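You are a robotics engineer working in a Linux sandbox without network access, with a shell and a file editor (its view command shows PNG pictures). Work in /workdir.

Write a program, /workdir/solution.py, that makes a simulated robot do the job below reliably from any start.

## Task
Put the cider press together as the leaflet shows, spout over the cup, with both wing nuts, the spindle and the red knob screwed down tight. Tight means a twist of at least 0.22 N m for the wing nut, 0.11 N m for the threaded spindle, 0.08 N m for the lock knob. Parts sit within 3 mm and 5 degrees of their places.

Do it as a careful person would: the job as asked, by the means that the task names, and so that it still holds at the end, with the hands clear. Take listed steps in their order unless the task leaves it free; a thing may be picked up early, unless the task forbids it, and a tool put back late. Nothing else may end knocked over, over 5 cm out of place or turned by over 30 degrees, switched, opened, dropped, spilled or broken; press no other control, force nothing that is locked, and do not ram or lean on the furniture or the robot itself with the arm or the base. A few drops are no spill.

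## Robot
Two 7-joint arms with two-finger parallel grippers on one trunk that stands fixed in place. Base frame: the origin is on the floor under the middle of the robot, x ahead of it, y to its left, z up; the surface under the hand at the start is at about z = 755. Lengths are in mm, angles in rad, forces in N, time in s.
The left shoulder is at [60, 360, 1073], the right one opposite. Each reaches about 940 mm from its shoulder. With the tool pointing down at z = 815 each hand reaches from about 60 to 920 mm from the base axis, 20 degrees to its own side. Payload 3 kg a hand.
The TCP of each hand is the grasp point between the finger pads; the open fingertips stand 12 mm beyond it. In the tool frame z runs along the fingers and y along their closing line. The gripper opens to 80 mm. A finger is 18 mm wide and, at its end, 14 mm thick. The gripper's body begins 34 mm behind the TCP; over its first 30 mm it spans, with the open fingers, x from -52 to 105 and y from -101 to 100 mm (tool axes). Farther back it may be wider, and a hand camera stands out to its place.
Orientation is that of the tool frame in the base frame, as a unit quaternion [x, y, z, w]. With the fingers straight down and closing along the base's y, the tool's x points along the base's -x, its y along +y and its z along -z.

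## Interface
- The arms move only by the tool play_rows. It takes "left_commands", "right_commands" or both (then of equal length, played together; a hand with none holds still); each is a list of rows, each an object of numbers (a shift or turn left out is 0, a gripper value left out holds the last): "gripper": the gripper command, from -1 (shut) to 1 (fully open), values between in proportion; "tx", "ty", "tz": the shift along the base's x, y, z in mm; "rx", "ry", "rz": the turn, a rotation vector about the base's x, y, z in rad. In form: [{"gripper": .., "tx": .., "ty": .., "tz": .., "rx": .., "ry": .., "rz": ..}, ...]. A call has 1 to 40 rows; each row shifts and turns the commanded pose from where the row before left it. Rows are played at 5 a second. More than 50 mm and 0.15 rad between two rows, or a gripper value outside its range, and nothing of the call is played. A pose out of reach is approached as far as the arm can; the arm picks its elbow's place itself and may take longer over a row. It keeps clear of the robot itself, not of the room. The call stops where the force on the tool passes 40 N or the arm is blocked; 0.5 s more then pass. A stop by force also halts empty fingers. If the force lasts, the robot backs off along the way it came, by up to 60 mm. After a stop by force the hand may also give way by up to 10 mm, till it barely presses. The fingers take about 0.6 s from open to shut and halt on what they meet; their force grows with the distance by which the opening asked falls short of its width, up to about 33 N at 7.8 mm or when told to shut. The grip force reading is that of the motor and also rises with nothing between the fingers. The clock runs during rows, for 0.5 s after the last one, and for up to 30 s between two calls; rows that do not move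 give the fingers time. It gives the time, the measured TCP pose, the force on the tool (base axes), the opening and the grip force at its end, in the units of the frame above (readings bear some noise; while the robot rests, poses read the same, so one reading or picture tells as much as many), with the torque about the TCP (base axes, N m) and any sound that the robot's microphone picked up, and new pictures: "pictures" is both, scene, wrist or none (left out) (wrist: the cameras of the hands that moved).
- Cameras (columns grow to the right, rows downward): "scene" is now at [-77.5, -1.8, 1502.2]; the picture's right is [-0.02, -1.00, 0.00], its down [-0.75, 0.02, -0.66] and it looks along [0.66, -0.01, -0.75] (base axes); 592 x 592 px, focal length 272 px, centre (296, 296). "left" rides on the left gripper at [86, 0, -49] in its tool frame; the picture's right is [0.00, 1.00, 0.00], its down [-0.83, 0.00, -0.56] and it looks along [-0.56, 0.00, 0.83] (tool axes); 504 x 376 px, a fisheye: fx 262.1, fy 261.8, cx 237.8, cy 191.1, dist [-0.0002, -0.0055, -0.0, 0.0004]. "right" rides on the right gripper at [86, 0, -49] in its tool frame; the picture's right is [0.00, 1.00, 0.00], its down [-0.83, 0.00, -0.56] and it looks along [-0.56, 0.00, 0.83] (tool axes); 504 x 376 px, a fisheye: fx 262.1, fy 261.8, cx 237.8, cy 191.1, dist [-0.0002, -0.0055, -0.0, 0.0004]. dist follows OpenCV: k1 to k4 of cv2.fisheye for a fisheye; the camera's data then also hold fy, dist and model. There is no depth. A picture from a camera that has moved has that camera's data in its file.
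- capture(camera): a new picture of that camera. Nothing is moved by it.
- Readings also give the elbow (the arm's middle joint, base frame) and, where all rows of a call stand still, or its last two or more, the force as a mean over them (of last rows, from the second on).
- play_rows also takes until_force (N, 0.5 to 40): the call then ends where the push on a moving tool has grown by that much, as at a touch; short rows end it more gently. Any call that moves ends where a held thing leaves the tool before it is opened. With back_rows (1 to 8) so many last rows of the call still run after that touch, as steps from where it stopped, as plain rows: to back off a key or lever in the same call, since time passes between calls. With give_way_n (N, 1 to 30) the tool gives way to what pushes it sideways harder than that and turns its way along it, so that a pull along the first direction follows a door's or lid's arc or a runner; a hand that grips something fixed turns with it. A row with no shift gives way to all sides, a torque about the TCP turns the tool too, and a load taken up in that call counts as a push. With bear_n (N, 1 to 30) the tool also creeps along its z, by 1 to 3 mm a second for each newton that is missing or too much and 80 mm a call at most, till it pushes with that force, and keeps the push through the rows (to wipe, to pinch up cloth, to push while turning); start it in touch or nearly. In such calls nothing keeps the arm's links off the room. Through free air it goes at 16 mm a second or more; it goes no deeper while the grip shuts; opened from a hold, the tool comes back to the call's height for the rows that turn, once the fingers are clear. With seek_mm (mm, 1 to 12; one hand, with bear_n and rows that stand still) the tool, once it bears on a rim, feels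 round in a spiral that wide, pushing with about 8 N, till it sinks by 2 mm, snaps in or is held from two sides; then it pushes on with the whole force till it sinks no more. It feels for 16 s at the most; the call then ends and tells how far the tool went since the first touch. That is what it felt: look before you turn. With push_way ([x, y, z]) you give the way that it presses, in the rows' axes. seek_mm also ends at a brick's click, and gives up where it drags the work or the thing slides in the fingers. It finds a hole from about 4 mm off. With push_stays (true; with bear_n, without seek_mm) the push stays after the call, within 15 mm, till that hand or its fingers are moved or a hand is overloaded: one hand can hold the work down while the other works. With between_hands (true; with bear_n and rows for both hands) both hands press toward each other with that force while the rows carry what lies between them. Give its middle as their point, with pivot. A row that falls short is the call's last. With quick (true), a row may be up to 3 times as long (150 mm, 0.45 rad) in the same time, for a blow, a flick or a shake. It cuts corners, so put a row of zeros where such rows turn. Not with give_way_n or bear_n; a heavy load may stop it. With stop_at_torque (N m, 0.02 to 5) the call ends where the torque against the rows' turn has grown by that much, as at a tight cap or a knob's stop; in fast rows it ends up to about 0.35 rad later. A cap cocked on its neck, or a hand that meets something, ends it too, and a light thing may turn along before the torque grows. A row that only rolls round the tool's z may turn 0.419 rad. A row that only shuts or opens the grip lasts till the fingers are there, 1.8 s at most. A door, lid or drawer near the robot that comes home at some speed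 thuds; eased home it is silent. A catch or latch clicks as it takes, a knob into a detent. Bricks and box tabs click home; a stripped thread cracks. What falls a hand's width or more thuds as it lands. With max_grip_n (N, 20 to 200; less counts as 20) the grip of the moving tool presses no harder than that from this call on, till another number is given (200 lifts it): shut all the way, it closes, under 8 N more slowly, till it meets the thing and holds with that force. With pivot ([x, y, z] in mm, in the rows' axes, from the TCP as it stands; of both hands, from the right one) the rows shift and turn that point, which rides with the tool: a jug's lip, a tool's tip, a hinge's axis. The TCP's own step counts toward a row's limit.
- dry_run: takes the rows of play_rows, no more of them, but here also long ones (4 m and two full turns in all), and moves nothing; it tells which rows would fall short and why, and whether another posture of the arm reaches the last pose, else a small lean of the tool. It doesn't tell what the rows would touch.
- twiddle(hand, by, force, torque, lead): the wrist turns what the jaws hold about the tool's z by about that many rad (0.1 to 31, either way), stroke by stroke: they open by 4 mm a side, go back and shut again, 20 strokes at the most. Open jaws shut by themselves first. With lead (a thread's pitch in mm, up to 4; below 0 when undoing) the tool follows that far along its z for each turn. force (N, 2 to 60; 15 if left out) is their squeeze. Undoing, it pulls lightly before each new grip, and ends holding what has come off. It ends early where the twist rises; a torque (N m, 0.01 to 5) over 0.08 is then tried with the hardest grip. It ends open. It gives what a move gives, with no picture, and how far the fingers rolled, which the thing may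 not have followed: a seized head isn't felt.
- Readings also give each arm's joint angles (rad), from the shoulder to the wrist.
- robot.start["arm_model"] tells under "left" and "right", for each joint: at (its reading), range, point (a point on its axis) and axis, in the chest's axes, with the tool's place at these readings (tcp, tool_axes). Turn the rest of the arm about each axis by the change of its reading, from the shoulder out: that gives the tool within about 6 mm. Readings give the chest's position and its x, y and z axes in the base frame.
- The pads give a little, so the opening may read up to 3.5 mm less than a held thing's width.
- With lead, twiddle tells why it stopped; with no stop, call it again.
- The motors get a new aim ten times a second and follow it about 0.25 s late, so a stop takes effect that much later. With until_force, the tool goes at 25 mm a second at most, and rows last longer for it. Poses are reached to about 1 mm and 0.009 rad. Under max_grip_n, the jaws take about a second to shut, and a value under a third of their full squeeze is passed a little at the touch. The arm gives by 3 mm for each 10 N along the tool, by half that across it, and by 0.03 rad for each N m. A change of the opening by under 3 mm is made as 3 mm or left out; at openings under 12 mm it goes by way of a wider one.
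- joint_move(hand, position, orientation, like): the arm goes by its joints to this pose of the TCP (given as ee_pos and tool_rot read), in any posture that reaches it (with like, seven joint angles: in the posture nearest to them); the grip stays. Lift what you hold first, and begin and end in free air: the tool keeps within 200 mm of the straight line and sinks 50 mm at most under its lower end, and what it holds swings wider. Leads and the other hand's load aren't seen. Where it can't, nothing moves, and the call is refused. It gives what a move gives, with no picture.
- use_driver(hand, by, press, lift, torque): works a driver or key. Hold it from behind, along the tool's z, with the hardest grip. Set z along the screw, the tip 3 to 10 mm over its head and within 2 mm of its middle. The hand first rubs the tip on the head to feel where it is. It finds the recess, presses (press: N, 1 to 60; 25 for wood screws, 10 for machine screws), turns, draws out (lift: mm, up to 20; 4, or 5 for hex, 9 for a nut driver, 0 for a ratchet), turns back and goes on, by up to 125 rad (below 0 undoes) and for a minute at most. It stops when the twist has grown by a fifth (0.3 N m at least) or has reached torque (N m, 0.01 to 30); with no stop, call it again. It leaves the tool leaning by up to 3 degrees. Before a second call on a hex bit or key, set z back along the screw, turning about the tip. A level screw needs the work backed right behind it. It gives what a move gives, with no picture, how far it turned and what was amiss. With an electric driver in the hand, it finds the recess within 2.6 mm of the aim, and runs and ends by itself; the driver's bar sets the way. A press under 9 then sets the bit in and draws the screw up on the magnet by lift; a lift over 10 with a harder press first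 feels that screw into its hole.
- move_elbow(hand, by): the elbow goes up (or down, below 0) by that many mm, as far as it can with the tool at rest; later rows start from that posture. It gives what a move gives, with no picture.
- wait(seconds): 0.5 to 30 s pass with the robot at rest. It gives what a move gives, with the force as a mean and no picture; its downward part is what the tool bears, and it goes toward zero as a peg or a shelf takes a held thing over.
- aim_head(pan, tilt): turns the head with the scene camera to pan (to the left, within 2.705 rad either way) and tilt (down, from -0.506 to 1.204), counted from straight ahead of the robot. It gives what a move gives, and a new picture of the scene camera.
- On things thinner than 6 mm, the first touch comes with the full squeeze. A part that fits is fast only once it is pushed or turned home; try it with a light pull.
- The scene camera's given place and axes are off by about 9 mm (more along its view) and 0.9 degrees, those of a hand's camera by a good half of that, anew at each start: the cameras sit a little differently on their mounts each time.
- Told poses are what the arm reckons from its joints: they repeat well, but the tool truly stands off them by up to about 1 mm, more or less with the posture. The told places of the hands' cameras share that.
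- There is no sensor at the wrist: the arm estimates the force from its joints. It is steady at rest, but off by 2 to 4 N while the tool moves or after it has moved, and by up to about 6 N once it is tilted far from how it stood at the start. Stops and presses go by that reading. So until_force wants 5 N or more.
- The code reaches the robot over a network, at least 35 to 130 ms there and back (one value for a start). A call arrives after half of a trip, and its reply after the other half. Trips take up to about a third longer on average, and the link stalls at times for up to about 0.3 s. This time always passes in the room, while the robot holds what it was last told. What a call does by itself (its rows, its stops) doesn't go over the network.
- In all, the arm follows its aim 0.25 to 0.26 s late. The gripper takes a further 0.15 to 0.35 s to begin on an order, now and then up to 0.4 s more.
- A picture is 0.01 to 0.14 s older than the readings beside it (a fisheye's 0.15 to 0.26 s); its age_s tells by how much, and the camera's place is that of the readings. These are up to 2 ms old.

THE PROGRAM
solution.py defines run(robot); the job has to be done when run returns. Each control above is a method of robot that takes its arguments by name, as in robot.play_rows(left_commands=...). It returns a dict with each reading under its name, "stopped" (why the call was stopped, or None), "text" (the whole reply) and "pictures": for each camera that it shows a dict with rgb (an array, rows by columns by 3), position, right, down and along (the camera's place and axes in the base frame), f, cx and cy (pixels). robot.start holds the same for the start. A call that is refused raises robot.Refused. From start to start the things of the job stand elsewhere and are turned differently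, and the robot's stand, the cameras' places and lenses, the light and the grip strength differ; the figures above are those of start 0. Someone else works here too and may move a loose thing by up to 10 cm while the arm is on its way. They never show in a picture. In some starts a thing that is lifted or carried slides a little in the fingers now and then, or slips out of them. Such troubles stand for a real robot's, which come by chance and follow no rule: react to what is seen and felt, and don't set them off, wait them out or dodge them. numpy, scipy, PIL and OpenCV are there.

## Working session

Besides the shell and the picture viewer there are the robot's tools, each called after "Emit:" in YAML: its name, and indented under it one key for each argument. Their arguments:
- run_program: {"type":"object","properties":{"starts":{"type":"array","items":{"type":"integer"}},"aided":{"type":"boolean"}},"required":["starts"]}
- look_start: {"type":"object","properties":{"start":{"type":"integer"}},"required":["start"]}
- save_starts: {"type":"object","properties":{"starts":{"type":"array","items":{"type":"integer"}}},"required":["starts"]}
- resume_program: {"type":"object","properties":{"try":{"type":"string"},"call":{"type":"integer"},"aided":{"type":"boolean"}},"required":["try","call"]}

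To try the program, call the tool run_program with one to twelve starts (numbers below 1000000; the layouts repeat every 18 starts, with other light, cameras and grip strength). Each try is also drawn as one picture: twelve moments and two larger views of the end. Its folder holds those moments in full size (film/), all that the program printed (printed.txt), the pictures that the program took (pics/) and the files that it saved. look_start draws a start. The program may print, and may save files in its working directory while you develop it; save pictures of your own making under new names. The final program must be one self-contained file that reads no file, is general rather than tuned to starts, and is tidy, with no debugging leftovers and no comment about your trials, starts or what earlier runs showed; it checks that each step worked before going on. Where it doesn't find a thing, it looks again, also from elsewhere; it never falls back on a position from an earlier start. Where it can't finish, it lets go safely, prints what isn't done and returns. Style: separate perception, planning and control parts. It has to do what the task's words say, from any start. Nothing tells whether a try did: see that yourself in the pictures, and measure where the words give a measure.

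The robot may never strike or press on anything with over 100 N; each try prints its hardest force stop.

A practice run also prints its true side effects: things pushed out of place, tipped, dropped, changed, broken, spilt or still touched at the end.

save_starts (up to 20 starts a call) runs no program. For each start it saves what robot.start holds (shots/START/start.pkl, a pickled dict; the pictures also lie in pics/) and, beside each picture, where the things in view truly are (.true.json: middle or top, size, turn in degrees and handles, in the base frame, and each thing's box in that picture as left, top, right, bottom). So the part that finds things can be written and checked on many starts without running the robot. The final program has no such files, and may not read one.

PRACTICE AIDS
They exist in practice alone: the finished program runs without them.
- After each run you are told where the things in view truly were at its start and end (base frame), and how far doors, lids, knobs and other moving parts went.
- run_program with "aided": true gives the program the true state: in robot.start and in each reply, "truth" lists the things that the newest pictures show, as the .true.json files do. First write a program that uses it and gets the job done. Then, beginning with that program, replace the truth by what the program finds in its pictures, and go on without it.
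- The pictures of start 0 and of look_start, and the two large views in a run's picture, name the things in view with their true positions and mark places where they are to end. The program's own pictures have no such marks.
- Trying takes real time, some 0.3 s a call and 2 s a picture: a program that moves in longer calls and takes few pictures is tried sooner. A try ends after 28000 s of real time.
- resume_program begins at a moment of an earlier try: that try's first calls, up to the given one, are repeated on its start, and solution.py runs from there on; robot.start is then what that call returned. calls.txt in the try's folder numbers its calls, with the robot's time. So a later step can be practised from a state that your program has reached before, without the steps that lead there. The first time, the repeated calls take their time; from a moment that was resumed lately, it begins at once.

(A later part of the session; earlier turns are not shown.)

```bash
cd /workdir && git status --short | head -20 && wc -l src/*.py dev/*.py
```

```text
   184 src/a_geometry.py
   179 src/b_models.py
    54 src/c0_colour.py
   230 src/c1_fit.py
    42 src/c2_board.py
   253 src/c3_search.py
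   253 src/d1_arm.py
   108 src/e1_hand.py
    64 dev/autotune.py
    40 dev/ba.py
    38 dev/base.py
     6 dev/d7.py
    16 dev/e1.py
    20 dev/e2.py
    37 dev/e3.py
    57 dev/exp.py
    56 dev/lib.py
    18 dev/mont.py
    44 dev/s1.py
     9 dev/t1.py
    18 dev/t10.py
    21 dev/t2.py
    11 dev/t3.py
    33 dev/t4.py
    34 dev/t5.py
    17 dev/t6.py
    16 dev/t7.py
    14 dev/t8.py
    11 dev/t9.py
    76 dev/tune.py
    22 dev/x1.py
    30 dev/x2.py
    19 dev/x3.py
    13 dev/x4.py
    24 dev/x5.py
    21 dev/x6.py
    23 dev/x7.py
    25 dev/x8.py
  2136 total
```

```bash
cd /workdir && cat src/a_geometry.py src/b_models.py
```

```text
"""Puts the cider press together in the leaflet's order.

The file has five parts: geometry, models of the parts, perception, planning and control,
followed by the job itself. Lengths are in mm, angles in rad, poses are 4 x 4 matrices.
"""
import itertools
from dataclasses import dataclass, field

import cv2
import numpy as np
from scipy.sparse.csgraph import dijkstra
from scipy.spatial import ConvexHull, cKDTree
from scipy.spatial.transform import Rotation

# ======================================================================================
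# Geometry
# ======================================================================================

X, Y, Z = np.eye(3)
DEG = np.pi / 180


def pose_of(rotation=None, position=(0, 0, 0)):
    pose = np.eye(4)
    if rotation is not None:
        pose[:3, :3] = rotation
    pose[:3, 3] = position
    return pose


def shift(x=0.0, y=0.0, z=0.0):
    return pose_of(None, (x, y, z))


def turn(axis, angle=1.0):
    return pose_of(cv2.Rodrigues(np.asarray(axis, float) * angle)[0])


def inverse(pose):
    return pose_of(pose[:3, :3].T, -pose[:3, :3].T @ pose[:3, 3])


def carry(pose, points):
    return np.asarray(points, float) @ pose[:3, :3].T + pose[:3, 3]


def moved(pose, by):
    return shift(*by) @ pose


def unit(v):
    return v / np.maximum(np.linalg.norm(v, axis=-1, keepdims=True), 1e-9)


def norm(v):
    return np.linalg.norm(v, axis=-1)


def rotation_between(a, b):
    """Rotation vector, in base axes, that takes pose a to pose b."""
    return Rotation.from_matrix(b[:3, :3] @ a[:3, :3].T).as_rotvec()


def angle_between(a, b):
    return float(np.arccos(np.clip(unit(a) @ unit(b), -1, 1)))


def yaw_of(pose):
    return float(np.arctan2(pose[1, 0], pose[0, 0]))


def tilt_of(pose):
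    return angle_between(pose[:3, 2], Z)


def wrapped(angle, period=2 * np.pi):
    return (angle + period / 2) % period - period / 2


def aligning(a, b):
    """The shortest turn that takes direction a to direction b."""
    axis = np.cross(a, b)
    return turn(unit(axis if norm(axis) > 1e-9 else np.cross(a, (0.6, 0.8, 0))), angle_between(a, b))


def tool_pose(position, along, closing):
    """Tool pose with its fingers pointing along one direction and closing along another."""
    z = unit(np.asarray(along, float))
    y = unit(closing - z * (z @ closing))
    return pose_of(np.c_[np.cross(y, z), y, z], position)


def heading(angle):
    return np.array([np.cos(angle), np.sin(angle), 0.0])


@dataclass
class Mesh:
    vertices: np.ndarray
    faces: np.ndarray
    material: str

    def at(self, pose):
        return Mesh(carry(pose, self.vertices), self.faces, self.material)


def loft(rings, material):
    """Closed surface through rings of points, which run anticlockwise about their sequence."""
    count, size = len(rings), len(rings[0])
    i, j = np.mgrid[:count - 1, :size].reshape(2, -1)
    a, b = i * size + j, i * size + (j + 1) % size
    faces = np.r_[np.c_[a, b, b + size], np.c_[a, b + size, a + size]]
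    vertices, index = np.unique(np.round(np.concatenate(rings), 4) + 0.0, axis=0, return_inverse=True)
    faces = index.ravel()[faces]
    return Mesh(vertices, faces[(faces != np.roll(faces, 1, axis=1)).all(1)], material)


def lathe(profile, material, sides=24):
    """Solid of revolution about z; the (radius, z) profile runs outward, up and back in."""
    a = np.arange(sides) * 2 * np.pi / sides
    grow = 2 / (1 + np.cos(np.pi / sides))
    return loft([np.c_[r * grow * np.cos(a), r * grow * np.sin(a), np.full(sides, z)]
                 for r, z in profile], material)


def rod(radius, low, high, material, sides=24):
    return lathe([(0, low), (radius, low), (radius, high), (0, high)], material, sides)


def tube(inner, outer, low, high, material, sides=24):
    return lathe([(inner, low), (outer, low), (outer, high), (inner, high), (inner, low)], material, sides)


def prism(outline, low, high, material):
    """An anticlockwise, star-shaped outline drawn out along z."""
    outline = np.asarray(outline, float)
    middle = np.tile(outline.mean(0), (len(outline), 1))
    return loft([np.c_[ring, np.full(len(ring), z)] for ring, z in
                 ((middle, low), (outline, low), (outline, high), (middle, high))], material)


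def box(x0, x1, y0, y1, z0, z1, material):
    return prism([(x0, y0), (x1, y0), (x1, y1), (x0, y1)], z0, z1, material)


class Shape:
    """A union of meshes, with its edges and a cloud of points on its surface."""

    def __init__(self, *meshes, spacing=4.0):
        starts = np.cumsum([0] + [len(m.vertices) for m in meshes])
        self.vertices = np.concatenate([m.vertices for m in meshes])
        self.faces = np.concatenate([m.faces + s for m, s in zip(meshes, starts)])
        self.materials = np.concatenate([[m.material] * len(m.faces) for m in meshes])
        self.corners = self.vertices[self.faces]
        cross = np.cross(self.corners[:, 1] - self.corners[:, 0], self.corners[:, 2] - self.corners[:, 0])
        self.normals = unit(cross)
        self.middle = (self.vertices.min(0) + self.vertices.max(0)) / 2
        self.radius = norm(self.vertices - self.middle).max()
        self.area = norm(cross).sum() / 2
        self.hull = self.vertices[ConvexHull(self.vertices).vertices]
        self._find_edges()
        self._scatter_points(norm(cross) / 2, spacing)
        self.palette, self.point_colours = np.unique(self.materials[self.point_faces], return_inverse=True)
        owners = np.searchsorted(starts, self.faces[self.point_faces, 0], side="right") - 1
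        self.pieces = [(m.material, np.r_[m.vertices, self.points[owners == k][::3]]) for k, m in enumerate(meshes)]

    def _find_edges(self):
        pairs = np.sort(np.stack([self.faces, np.roll(self.faces, 1, axis=1)], -1).reshape(-1, 2), axis=1)
        order = np.lexsort(pairs.T)
        twin = np.flatnonzero((pairs[order[1:]] == pairs[order[:-1]]).all(1))
        sides = np.c_[order[twin] // 3, order[twin + 1] // 3]
        bend = (self.normals[sides[:, 0]] * self.normals[sides[:, 1]]).sum(1)
        keep = bend < 0.9999
        self.edges = self.vertices[pairs[order[twin]][keep]]
        self.edge_faces = sides[keep]
        self.creases = bend[keep] < np.cos(48 * DEG)

    def _scatter_points(self, areas, spacing):
        random = np.random.default_rng(0)
        faces = random.choice(len(areas), int(6 * areas.sum() / spacing ** 2), p=areas / areas.sum())
        points = np.einsum("nk,nkd->nd", random.dirichlet(np.ones(3), len(faces)), self.corners[faces])
        first = np.unique(np.floor(points / spacing), axis=0, return_index=True)[1]
        self.points, self.point_faces = points[first], faces[first]
        self.cloud = np.r_[self.points, self.hull]


# ======================================================================================
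# Models: the parts (origin on the axis at the underside, z up) and the hand
# ======================================================================================

def ring_of(mesh, count):
    return [mesh.at(turn(Z, k * 2 * np.pi / count)) for k in range(count)]


def arc(x, y, radius, first, last, count):
    return [(x + radius * np.cos(a), y + radius * np.sin(a)) for a in np.linspace(first, last, count)]


POST_Y, SHOULDER_Z, STUD_TOP = 100.0, 190.0, 221.0
BEAM_TOP, BUSH_TOP = 22.0, 29.2
CUP_X = -91.0
BOARD_HALF, BOARD_THICK = np.array([135.0, 400.0]), 12.0
TABLE_Z = 755.0
FRAME_ON_BOARD = np.array([35.5, 0.0, 0.0])
STAND_AT, STAND_TOP = (20.0, -185.0), 64.0
PLATE = [(52.5, -51), (52.5, 51), (26, 117), (12, 122), (-12, 122), (-26, 117)]

SHAPES = {
    "board": Shape(box(-135, 135, -400.3, 400.3, -9, -2.2, "board"), spacing=20),
    "stands": Shape(
        *[tube(6.6, 13.8, low, high, "board", 16).at(shift(*STAND_AT)) for low, high in ((0, 10.5), (56, STAND_TOP))],
        box(31, 38.6, -190.7, -179.3, 0, STAND_TOP - 0.1, "board"),
        tube(21.2, 23.5, 0, 20, "board").at(shift(-85, 255)),
        *[rod(2.8, 0, 8, "board", 12).at(shift(x, y)) for x, y in ((-85, -120), (-85, -200), (-95, -290))]),
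    "frame": Shape(
        prism(PLATE + [(-x, -y) for x, y in PLATE], 0, 11.7, "paint"),
        prism([(-45, -33.4), (-45, 33.4)] + arc(CUP_X, 0, 33.4, 90 * DEG, 270 * DEG, 11), 0, 10.8, "paint"),
        tube(26.3, 29.6, 5, 13.4, "paint").at(shift(CUP_X)),
        lathe([(0, 5), (42.5, 5), (28, 29), (28, 56), (54, 56), (54, 67.5), (0, 67.5)], "paint", 32),
        box(-20.6, 20.6, -20.6, 20.6, 67, 67.6, "paint"),
        *ring_of(rod(12.9, 5, 20.3, "paint", 16).at(shift(0, POST_Y)), 2),
        *ring_of(lathe([(0, 15), (6.8, 15), (6.8, SHOULDER_Z), (3.7, SHOULDER_Z), (3.7, STUD_TOP), (0, STUD_TOP)],
                       "steel", 16).at(shift(0, POST_Y)), 2)),
    "cup": Shape(
        lathe([(0, 0), (22.5, 0), (25, 2.5), (25, 39.9), (21.5, 39.9), (21.5, 4.6), (0, 4.6)], "enamel", 32),
        spacing=3),
    "strainer": Shape(
        lathe([(0, 0), (5.8, 1), (13, 6), (20, 18), (27.7, 18), (27.7, 26.1), (20.2, 26.1), (19, 18), (12, 7.5),
               (0, 3)], "steel", 32), spacing=2.5),
    "pan": Shape(
        lathe([(0, 7.3), (59.8, 7.3), (59.8, 25.3), (56.3, 25.3), (56.3, 10.4), (0, 10.4)], "steel", 32),
        box(-20, 20, -20, 20, 0, 7.5, "steel"),
        box(-87.1, -55, -11.2, 11.2, 7.3, 9, "steel"),
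        *[box(-87.1, -58, y - 0.6, y + 0.6, 9, 25.3, "steel") for y in (-10.6, 10.6)],
        *ring_of(box(47, 53, -2.8, 2.8, 9.9, 16, "steel").at(turn(Z, 45 * DEG)), 4)),
    "cage": Shape(
        lathe([(0, 0), (44.7, 0), (45.5, 74.8), (38.4, 74.8), (38.4, 51.3), (0, 51.3)], "oak", 32),
        *[tube(44, 45.9, low, low + 8.8, "iron", 32) for low in (9.5, 54.6)]),
    "disc": Shape(
        rod(36.8, 0, 10, "beech", 32),
        lathe([(0, 9), (16.8, 9), (16.8, 10.6), (12.8, 12.3), (12.8, 36), (0, 36)], "iron"), spacing=3),
    "beam": Shape(
        box(-17.9, 17.9, -121.9, 121.9, 0, BEAM_TOP, "beech"),
        tube(6.3, 14.6, 21, BUSH_TOP, "brass"),
        *ring_of(rod(4.5, 21, BEAM_TOP + 0.1, "iron", 16).at(shift(0, POST_Y)), 2)),
    "nut": Shape(
        tube(4.3, 8, 0, 10.6, "brass", 16),
        *ring_of(prism([(7.4, 2.3), (12.5, 2.3), (20.5, 12.1), (19.9, 18.1), (17.4, 20.8), (12.1, 19.5), (7.4, 10.3)],
                       -1.2, 1.2, "brass").at(turn(X, 90 * DEG)), 2), spacing=1.6),
    "spindle": Shape(
        lathe([(0, 0), (3.5, 0), (5.4, 2.1), (5.4, 60.2), (13, 60.2), (13, 78.2), (4.6, 78.2), (4.6, 90), (3.2, 90),
               (3.2, 99.5), (0, 99.5)], "steel", 16), spacing=2.2),
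    "wheel": Shape(
        lathe(arc(41.9, 5.9, 5.9, -np.pi, np.pi, 11), "iron", 32),
        tube(5.5, 12.8, 0, 11.8, "iron"),
        *ring_of(box(8, 40, -3.2, 3.2, 2.5, 9.3, "iron"), 3), spacing=3),
    "knob": Shape(
        lathe([(0, 0), (8.5, 0), (8.5, 12.4), (11.5, 12.4), (14.9, 14), (14.9, 24.3), (12.8, 27.3), (7, 29.3), (0, 30)],
              "red"), spacing=2),
}

# The turn about z after which a part looks the same again (0: any turn).
PERIODS = {"board": 2 * np.pi, "frame": 2 * np.pi, "pan": 2 * np.pi, "beam": np.pi, "nut": np.pi,
           "wheel": 2 * np.pi / 3}



@dataclass
class Seat:
    """Where a part belongs: on which host and where on the frame."""
    host: str
    place: tuple
    lead_in: float  # how far over its place the part first meets its host
    pitch: float = 0.0  # of its thread, if it is screwed on
    travel: float = 0.0  # how far the thread draws it down

    @property
    def pose(self):
        return shift(*self.place)


# In the leaflet's order.
SEATS = {
    "cup": Seat("frame", (CUP_X, 0, 11.5), 2),
    "strainer": Seat("cup", (CUP_X, 0, 33.5), 18),
    "pan": Seat("frame", (0, 0, 60.5), 7),
    "cage": Seat("pan", (0, 0, 71), 15),
    "disc": Seat("cage", (0, 0, 122.3), 24),
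    "beam": Seat("frame", (0, 0, SHOULDER_Z), 31),
    "nut 1": Seat("frame", (0, -POST_Y, SHOULDER_Z + BEAM_TOP), 9, 1.25, 7.5),
    "nut 2": Seat("frame", (0, POST_Y, SHOULDER_Z + BEAM_TOP), 9, 1.25, 7.5),
    "spindle": Seat("beam", (0, 0, 164.5), 55, 1.75, 10),
    "wheel": Seat("spindle", (0, 0, 243), 22),
    "knob": Seat("wheel", (0, 0, 256), 8, 1.0, 6),
}


@dataclass
class Grip:
    """A way to hold a part: the pads meet it about `contact`, closing along an axis that `spins` turn about z."""
    contact: tuple
    closing: np.ndarray
    width: float
    spins: tuple
    most_lean: float  # of the fingers from the part's axis, about the closing axis, in degrees
    inset: float = 5.0  # of the contact beyond the TCP
    play: float = 15.0  # added to the width for going on and off


ROUND = tuple(range(0, 180, 15))
GRIPS = {
    "frame": Grip((CUP_X - 4, 0, 6), Y, 66.5, (0,), 30, 7.5, 13),
    "cup": Grip((0, 0, 26), Y, 50, ROUND, 90),
    "strainer": Grip((0, 0, 22.5), Y, 55.4, ROUND, 90, 6),
    "pan": Grip((58, 0, 19), X, 4.5, (0, 20, -20, 70, -70, 90, -90, 110, -110, 118, -118, 153, -153), 20, 5, 18),
    "cage": Grip((42, 0, 63), X, 7, tuple(range(0, 360, 15)), 30, 4, 19),
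    "disc": Grip((0, 0, 27), Y, 25.6, ROUND, 70),
    "beam": Grip((0, 0, 11), X, 35.8, (0,), 40, 3),
    "nut": Grip((0, 0, 14.5), X, 41, (0,), 120, 4, 11),
    "spindle": Grip((0, 0, 69), Y, 26, ROUND, 110, 3),
    "wheel": Grip((17.5, 0, 6), X, 60.6, (0, 120, 240), 20, 7, 10),
    "knob": Grip((0, 0, 19.5), Y, 29.8, ROUND, 110, 4),
}


def kind_of(name):
    return name.split()[0]


def shape_of(name):
    return SHAPES[kind_of(name)]


CAMERA_ON_TOOL = pose_of(Rotation.from_rotvec([-0.4677, -0.4679, 1.5199]).as_matrix(), (86, 0, -49))
WIDE_OPEN = 80.0


def hand_boxes(opening):
    """The hand as boxes (low corner, high corner) in the tool frame; the first four are the fingers."""
    y = opening / 2
    return np.array([
        [(-9, y, -7), (9, y + 14, 12)], [(-9, -y - 14, -7), (9, -y, 12)],
        [(-10.5, y + 5, -34), (10.5, y + 25, -7)], [(-10.5, -y - 25, -34), (10.5, -y - 5, -7)],
        [(-22, -102, -50), (22, 102, -34)], [(-32, -102, -130), (32, 102, -50)],
        [(-52, -19, -92), (-30, 19, -48)], [(72, -15, -76), (106, 15, -39)], [(30, -6, -92), (76, 6, -56)],
        [(-46, -46, -200), (46, 46, -90)]], float)


def finger_shape(opening):
    """What the hand's camera sees of the fingers."""
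    side = turn(Z, 90 * DEG) @ turn(X, 90 * DEG)
    finger = [box(-9, 9, 0, 8.9, -5.4, 9.8, "pad"),
              prism([(8.9, -5.4), (14, -5.4), (13.8, 9.2), (8.9, 9.2)], -9.5, 9.5, "hand").at(side),
              prism([(8.9, -5.4), (15.5, -20.1), (24, -20.1), (14, -5.4)], -10, 10, "hand").at(side)]
    return Shape(*[m for mesh in finger for m in ring_of(mesh.at(shift(0, opening / 2)), 2)], spacing=10)


def hand_shape(opening):
    """What hides things from the hand's camera."""
    y = opening / 2
    finger = [box(-9.8, 9.8, y - 0.3, y + 15, -6.3, 11, "hand"), box(-11, 11, y + 7, y + 27, -36, -6, "hand")]
    return Shape(*[m for mesh in finger for m in ring_of(mesh, 2)], box(-24, 24, -103, 103, -100, -32, "hand"),
                 spacing=30)
```

```bash
cd /workdir && cat src/c0_colour.py | cut -c1-220 && cat src/c1_fit.py src/c2_board.py
```

```text
# ======================================================================================
# Perception: colours
# ======================================================================================

# Tints are (log red/green, log blue/green, log brightness), less those of the board in the same camera.
# Each material is a mixture of Gaussians: (share, three means, three spreads).
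TINTS = {
    "board": [(0.81, 0.00, 0.00, 0.0, 0.02, 0.02, 0.2), (0.19, 0.05, -0.04, -0.4, 0.04, 0.04, 0.3)],
    "table": [(0.36, 0.49, -0.22, -0.9, 0.04, 0.05, 0.3), (0.36, 0.56, -0.32, -0.8, 0.04, 0.05, 0.2),
              (0.20, 0.38, -0.08, -0.5, 0.05, 0.05, 0.2), (0.08, 0.23, 0.03, 0.0, 0.07, 0.04, 0.3)],
    "paint": [(0.71, 0.86, -0.03, -0.8, 0.12, 0.05, 0.3), (0.29, 0.56, 0.05, -0.3, 0.16, 0.03, 0.3)],
    "red": [(0.58, 1.16, -0.08, -0.8, 0.15, 0.04, 0.4), (0.33, 1.04, 0.01, -0.3, 0.11, 0.03, 0.2),
            (0.09, 0.68, 0.06, 0.1, 0.17, 0.03, 0.3)],
    "steel": [(0.41, 0.10, 0.06, 0.0, 0.03, 0.04, 0.5), (0.31, 0.09, 0.01, -0.6, 0.07, 0.04, 0.4),
              (0.24, 0.18, -0.04, -0.2, 0.03, 0.03, 0.3), (0.04, 0.30, -0.06, -0.8, 0.12, 0.06, 0.4)],
    "enamel": [(0.85, 0.12, -0.02, -0.3, 0.03, 0.04, 0.4), (0.15, 0.05, 0.18, -0.2, 0.05, 0.11, 0.4)],
    "iron": [(0.43, 0.11, 0.09, -0.6, 0.03, 0.03, 0.3), (0.41, 0.11, 0.00, -1.0, 0.08, 0.05, 0.4),
             (0.16, 0.31, -0.19, -1.3, 0.09, 0.08, 0.4)],
    "oak": [(0.60, 0.48, -0.49, -0.9, 0.04, 0.07, 0.4), (0.40, 0.39, -0.32, -0.7, 0.05, 0.07, 0.4)],
    "beech": [(0.41, 0.32, -0.24, -0.2, 0.04, 0.04, 0.3), (0.33, 0.39, -0.33, -0.3, 0.03, 0.04, 0.3),
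              (0.26, 0.24, -0.16, 0.2, 0.03, 0.04, 0.2)],
    "brass": [(0.56, 0.35, -0.60, -0.5, 0.03, 0.08, 0.3), (0.33, 0.28, -0.45, -0.2, 0.05, 0.08, 0.4),
              (0.11, 0.44, -0.68, -1.2, 0.10, 0.17, 0.4)],
}
TINT_AXES = (np.arange(-0.4, 1.7, 0.015), np.arange(-1.2, 0.6, 0.015), np.arange(-2.4, 1.3, 0.15))


def tint_table(mixture):
    table = 0
    for share, *numbers in mixture:
        red, blue, light = (np.exp(-0.5 * ((axis - mean) / spread) ** 2) / (2.5 * spread)
                            for axis, mean, spread in zip(TINT_AXES, numbers[:3], numbers[3:]))
        table = table + share * red[:, None, None] * blue[:, None] * light
    return table.astype(np.float32).ravel()


LIKELIHOODS = {material: tint_table(mixture) for material, mixture in TINTS.items()}
LIKELIHOODS["backdrop"] = 0.3 * (LIKELIHOODS["board"] + LIKELIHOODS["table"]) + 0.02 * sum(LIKELIHOODS.values()) + 0.03


def tint_cells(tints):
    """Where each tint is found in the tables of likelihoods."""
    index = [np.rint((tints[..., k] - axis[0]) / (axis[1] - axis[0])).astype(int) for k, axis in enumerate(TINT_AXES)]
    return np.ravel_multi_index(index, [len(axis) for axis in TINT_AXES], mode="clip")


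def backdrop_likelihood(cells, beyond):
    """How likely each pixel's tint is for board or table, or, `beyond` the work, for whatever is seen there."""
    counts = np.bincount(cells[beyond], minlength=len(LIKELIHOODS["backdrop"])).astype(np.float32)
    counts = cv2.GaussianBlur(counts.reshape([len(axis) for axis in TINT_AXES]), (0, 0), 1.0).ravel()
    cell_size = np.prod([axis[1] - axis[0] for axis in TINT_AXES])
    return LIKELIHOODS["backdrop"][cells] + beyond * counts[cells] * np.float32(0.5 / cell_size / (beyond.sum() + 1))


# ======================================================================================
# Perception: pictures, and fitting a model's edges to them
# ======================================================================================

class Mount:
    """How a camera truly sits relative to its told place, and the tints in which it shows the board."""

    SPREAD = (3.5, 3.5, 5.5, 0.006, 0.006, 0.006)

    def __init__(self):
        self.error = np.eye(4)
        self.white = np.zeros(3, np.float32)


class Picture:
    """A camera picture with its geometry; for a hand's camera, `opening` is that of the fingers in it."""

    def __init__(self, data, mount, opening=None):
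        self.rgb = np.ascontiguousarray(data["rgb"])
        self.smooth = cv2.GaussianBlur(self.rgb.astype(np.float32), (0, 0), 0.6)
        red, green, blue = np.log(self.smooth + 8).transpose(2, 0, 1)
        self.tints = np.dstack([red - green, blue - green, (red + green + blue) / 3])
        axes = Rotation.from_matrix(np.c_[data["right"], data["down"], data["along"]]).as_matrix()
        self.told = pose_of(axes, data["position"])
        self.mount, self.opening = mount, opening
        self.tool = self.told @ inverse(CAMERA_ON_TOOL)
        self.blockers = [] if opening is None else [(hand_shape(opening), self.tool)]
        self.focal = np.array([data["f"], data.get("fy", data["f"])], float)
        self.centre = np.array([data["cx"], data["cy"]], float) - 0.5
        self.bend = np.asarray(data["dist"], float) if data.get("model") == "fisheye" else None
        self.size = np.array(self.rgb.shape[1::-1])

    @property
    def pose(self):
        return self.told @ self.mount.error

    @property
    def eye(self):
        return self.pose[:3, 3]

    def image_of(self, local):
        """Pixels of points that are given in the camera's own frame."""
        if self.bend is None:
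            return self.centre + self.focal * local[..., :2] / np.maximum(local[..., 2:], 1.0)
        off_axis = np.maximum(norm(local[..., :2]), 1e-9)
        a = np.arctan2(off_axis, local[..., 2])
        k, s = self.bend, np.minimum(a * a, 2.0)
        a = a * (1 + s * (k[0] + s * (k[1] + s * (k[2] + s * k[3]))))
        return self.centre + self.focal * local[..., :2] * (a / off_axis)[..., None]

    def project(self, points):
        return self.image_of(carry(inverse(self.pose), points))

    def inside(self, pixels, margin=4):
        within = ((pixels > margin) & (pixels < self.size - 1 - margin)).all(-1)
        if self.bend is not None:
            within &= norm(pixels - self.centre) < self.focal[0] - margin
        return within

    def sample(self, pixels, image=None):
        """Values of the picture, or of an image derived from it, at an (n, m, 2) array of pixels."""
        return cv2.remap(self.smooth if image is None else image, np.ascontiguousarray(pixels, np.float32), None,
                         cv2.INTER_LINEAR, borderMode=cv2.BORDER_REPLICATE)


def hidden(points, eye, bodies, slack=0.8):
    """Which points cannot be seen from the eye because one of the (shape, pose) bodies is in the way."""
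    result = np.zeros(len(points), bool)
    rays = points - eye
    lengths = norm(rays)
    rays = rays / lengths[:, None]
    for shape, pose in bodies:
        to_middle = carry(pose, shape.middle) - eye
        near = np.flatnonzero(~result & (norm(np.cross(rays, to_middle)) < shape.radius))
        if not len(near):
            continue
        corners = shape.corners - carry(inverse(pose), eye)
        height = (shape.normals * corners[:, 0]).sum(1)
        corners, normals, height = corners[height < 0], shape.normals[height < 0], height[height < 0]
        local = (rays[near] @ pose[:3, :3]).astype(np.float32)
        hit = np.ones((len(near), len(corners)), bool)
        for k in range(3):
            hit &= local @ np.cross(corners[:, k], corners[:, k - 1]).T.astype(np.float32) >= 0
        i, j = np.nonzero(hit)
        depth = height[j] / np.minimum((local[i] * normals[j]).sum(1), -1e-9)
        result[near[i[depth < lengths[near[i]] - slack]]] = True
    return result


@dataclass
class Edges:
    """Points on a shape's visible edges, in its own frame; `rim` marks those that border on the background."""
    points: np.ndarray
    directions: np.ndarray
    outward: np.ndarray
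    rim: np.ndarray


def visible_edges(shape, pose, picture, others=(), spacing=2.5, most=400):
    eye = carry(inverse(pose), picture.eye)
    facing = ((eye - shape.corners[:, 0]) * shape.normals).sum(1)[shape.edge_faces] > 0
    outline = facing[:, 0] != facing[:, 1]
    chosen = np.flatnonzero(outline | (shape.creases & facing[:, 0]))
    edges = shape.edges[chosen]
    spans = edges[:, 1] - edges[:, 0]
    sight = edges.mean(1) - eye
    lengths = norm(np.cross(spans, unit(sight))) / norm(sight) * picture.focal[0]
    ends = np.cumsum(lengths)
    marks = np.arange(0.5, ends[-1] - 0.01, max(spacing, ends[-1] / (2 * most)))
    k = np.searchsorted(ends, marks)
    points = edges[k, 1] - spans[k] * ((ends[k] - marks) / lengths[k])[:, None]
    out = unit(shape.normals[shape.edge_faces[chosen[k]]].sum(1))
    keep = np.flatnonzero(picture.inside(picture.project(carry(pose, points))))
    bodies = [(shape, pose), *others]
    keep = keep[~hidden(carry(pose, points[keep] + 0.15 * out[keep]), picture.eye, bodies)]
    points, directions, rim = points[keep], unit(spans[k[keep]]), outline[chosen[k[keep]]]
    outward = unit(np.cross(directions, points - eye))
    outward *= np.sign((outward * out[keep]).sum(1, keepdims=True) + 1e-9)
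    rim[rim] = ~hidden(carry(pose, eye + 9 * (points[rim] + 2.5 * outward[rim] - eye)), picture.eye, bodies[:1])
    return Edges(points, directions, outward, rim)


def edge_normals(picture, pose, edges):
    """The edge points' pixels and the outward normals there."""
    pixels, ahead, aside = (picture.project(carry(pose, edges.points + 0.2 * way))
                            for way in (0, edges.directions, edges.outward))
    normals = unit(ahead - pixels)[:, ::-1] * (1, -1)
    return pixels, normals * np.sign((normals * (aside - pixels)).sum(1, keepdims=True) + 1e-9)


def nearest_edges(picture, pixels, normals, reach, odds=None, rim=None):
    """Offset along each normal to the picture's most likely edge there, and how clear it is (0 to 1).

    With a map of the odds for the shape's colours, rim points prefer edges at which those colours end.
    """
    offsets = np.arange(-np.ceil(reach) - 1, np.ceil(reach) + 1.01, 0.5)
    line = pixels[:, None] + offsets[:, None] * normals[:, None]
    aside = 1.2 * normals[:, None, ::-1] * (1, -1)
    left, middle, right = (picture.sample(line + k * aside) for k in (-1, 0, 1))
    level = (left + middle + right) / 3
    slope = norm(level[:, 2:] - level[:, :-2])
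    drift = norm(right - left)[:, 1:-1] / 2.4
    contrast = np.maximum(slope - drift, 0) / (3.0 + 0.04 * level[:, 1:-1].mean(-1))
    before, peak, after = slope[:, :-2], slope[:, 1:-1], slope[:, 2:]
    place = offsets[2:-2] + 0.25 * (before - after) / np.minimum(before - 2 * peak + after, -1e-6)
    contrast = contrast[:, 1:-1] * ((peak >= before) & (peak > after))
    fitting = np.ones_like(contrast)
    if odds is not None:
        within = np.cumsum(picture.sample(line, odds), axis=1)[:, 2:-2] / 2
        lack = np.maximum(within.max(1, keepdims=True) - within - 1.5, 0)
        fitting[rim] = 0.1 + 0.9 * np.exp(-0.6 * lack[rim])
    near = np.exp(-0.5 * np.minimum(place / (0.6 * reach), 9) ** 2)
    best = np.argmax(np.sqrt(np.minimum(contrast, 4)) * fitting * near, axis=1)
    rows = np.arange(len(pixels))
    contrast = contrast[rows, best]
    return np.clip(place[rows, best], -reach, reach), contrast ** 2 / (1 + contrast ** 2) * fitting[rows, best]


def twist(step):
    return pose_of(cv2.Rodrigues(np.asarray(step[3:], float))[0], step[:3])


def untwist(pose):
    return np.r_[pose[:3, 3], Rotation.from_matrix(pose[:3, :3]).as_rotvec()]


@dataclass
class Guess:
    """A shape's pose, and how far it may be off: along and about the axes of `basis`."""
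    shape: Shape
    pose: np.ndarray
    spread: tuple
    basis: np.ndarray = None
    only_in: Picture = None
    odds: dict = field(default_factory=dict)

    def __post_init__(self):
        if self.basis is None:
            self.basis = shift(*carry(self.pose, self.shape.middle))
        self.first = self.pose


def edge_equations(guess, picture, edges, reach):
    """Residuals of the edge points, their weights, and their slopes by the guess's and the camera's twist."""
    pixels, normals = edge_normals(picture, guess.pose, edges)
    offset, clear = nearest_edges(picture, pixels, normals, reach, guess.odds.get(picture), edges.rim)
    placed = carry(guess.pose, edges.points)
    local = carry(inverse(picture.pose), placed)
    slope = np.stack([((picture.image_of(local + 0.01 * e) - pixels) * normals).sum(1) for e in np.eye(3)], 1) * 100
    in_basis = slope @ picture.pose[:3, :3].T @ guess.basis[:3, :3]
    by_guess = np.c_[in_basis, np.cross(carry(inverse(guess.basis), placed), in_basis)]
    by_camera = -np.c_[slope, np.cross(local, slope)]
    weight = clear / (1 + (offset / (0.3 + 0.25 * reach)) ** 2) / (0.5 + 0.25 * reach) ** 2
    return offset, weight, by_guess, by_camera


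def fit(guesses, pictures, reaches=(6, 4, 2.5, 1.5), others=(), mount=None, most=400):
    """Moves the guesses, and the camera's mount if one is given, till their edges lie on the pictures'."""
    count = 6 * (len(guesses) + 1)
    spread = np.concatenate([g.spread for g in guesses] + [Mount.SPREAD])
    firmness = 1 / np.maximum(spread, 1e-5) ** 2
    for reach in reaches:
        sights = []
        for picture in pictures:
            present = [g for g in guesses if g.only_in in (None, picture)]
            for i, guess in enumerate(guesses):
                if any(guess is g for g in present):
                    rest = [(g.shape, g.pose) for g in present if g is not guess] + list(others)
                    rest += [] if guess.only_in else picture.blockers
                    edges = visible_edges(guess.shape, guess.pose, picture, rest, most=most)
                    if len(edges.points) > 3:
                        sights.append((i, picture, edges))
        for _ in range(4):
            drift = [untwist(inverse(g.basis) @ g.pose @ inverse(g.first) @ g.basis) for g in guesses]
            drift = np.concatenate(drift + [untwist(mount.error) if mount else np.zeros(6)])
            matrix, side = np.diag(firmness), -firmness * drift
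            for i, picture, edges in sights:
                offset, weight, by_guess, by_camera = edge_equations(guesses[i], picture, edges, reach)
                slopes = np.c_[by_guess, by_camera * (picture.mount is mount)]
                index = np.r_[6 * i:6 * i + 6, count - 6:count]
                matrix[np.ix_(index, index)] += slopes.T @ (slopes * weight[:, None])
                side[index] += slopes.T @ (weight * offset)
            steps = np.linalg.solve(matrix, side).reshape(-1, 6) * 1.3
            for guess, step in zip(guesses, steps):
                guess.pose = guess.basis @ twist(step) @ inverse(guess.basis) @ guess.pose
            if mount:
                mount.error = mount.error @ twist(steps[-1])
    return guesses


# ======================================================================================
# Perception: finding the board
# ======================================================================================

def board_contrast(pictures, middle, span, step, yaws):
    """The board's pose near `middle` at which it looks greenest against the table and the frame on it."""
    x, y = BOARD_HALF
    rim = np.array([(u * x, v * y) for u in np.linspace(-1, 1, 5) for v in np.linspace(-1, 1, 13)
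                    if 1 in (abs(u), abs(v))])
    outward = np.sign(rim) * (abs(rim) == BOARD_HALF)
    frame = SHAPES["frame"]
    paint = frame.points[(frame.materials[frame.point_faces] == "paint") & (frame.normals[frame.point_faces, 2] > 0.9)]
    groups = [(np.c_[rim - 1.2 * step * outward, np.zeros(len(rim))], 1.0),
              (np.c_[rim + 1.2 * step * outward, np.full(len(rim), -BOARD_THICK)], -0.6),
              (paint[::len(paint) // 40] + FRAME_ON_BOARD, -0.4)]
    offsets = np.arange(-span, span + 1, step)
    places = np.array([(u, v, 0) for u in offsets for v in offsets]) + middle
    scores = np.zeros((len(yaws), len(places)))
    for picture in pictures:
        green = cv2.GaussianBlur(np.clip(-picture.tints[..., 0], -0.6, 0.4), (0, 0), 1.0)
        for k, yaw in enumerate(yaws):
            for points, weight in groups:
                pixels = picture.project(places[:, None] + carry(turn(Z, yaw), points))
                values = np.where(picture.inside(pixels), picture.sample(pixels, green), np.median(green))
                scores[k] += weight * values.mean(1) / len(pictures)
    k, best = np.unravel_index(scores.argmax(), scores.shape)
    return shift(*places[best]) @ turn(Z, yaws[k]), scores.max()


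def board_tints(pictures, board):
    """The tints of the board's top in these pictures."""
    x, y = BOARD_HALF - 15
    points = carry(board, [(u, v, 0) for u in np.linspace(-x, x, 12) for v in np.linspace(-y, y, 36)])
    samples = []
    for picture in pictures:
        pixels = picture.project(points)
        samples.append(picture.sample(pixels[None], picture.tints)[0][picture.inside(pixels)])
    samples = np.concatenate(samples)
    greenest = samples[samples[:, 0] < np.percentile(samples[:, 0], 20) + 0.04]
    return np.median(greenest, axis=0)
```

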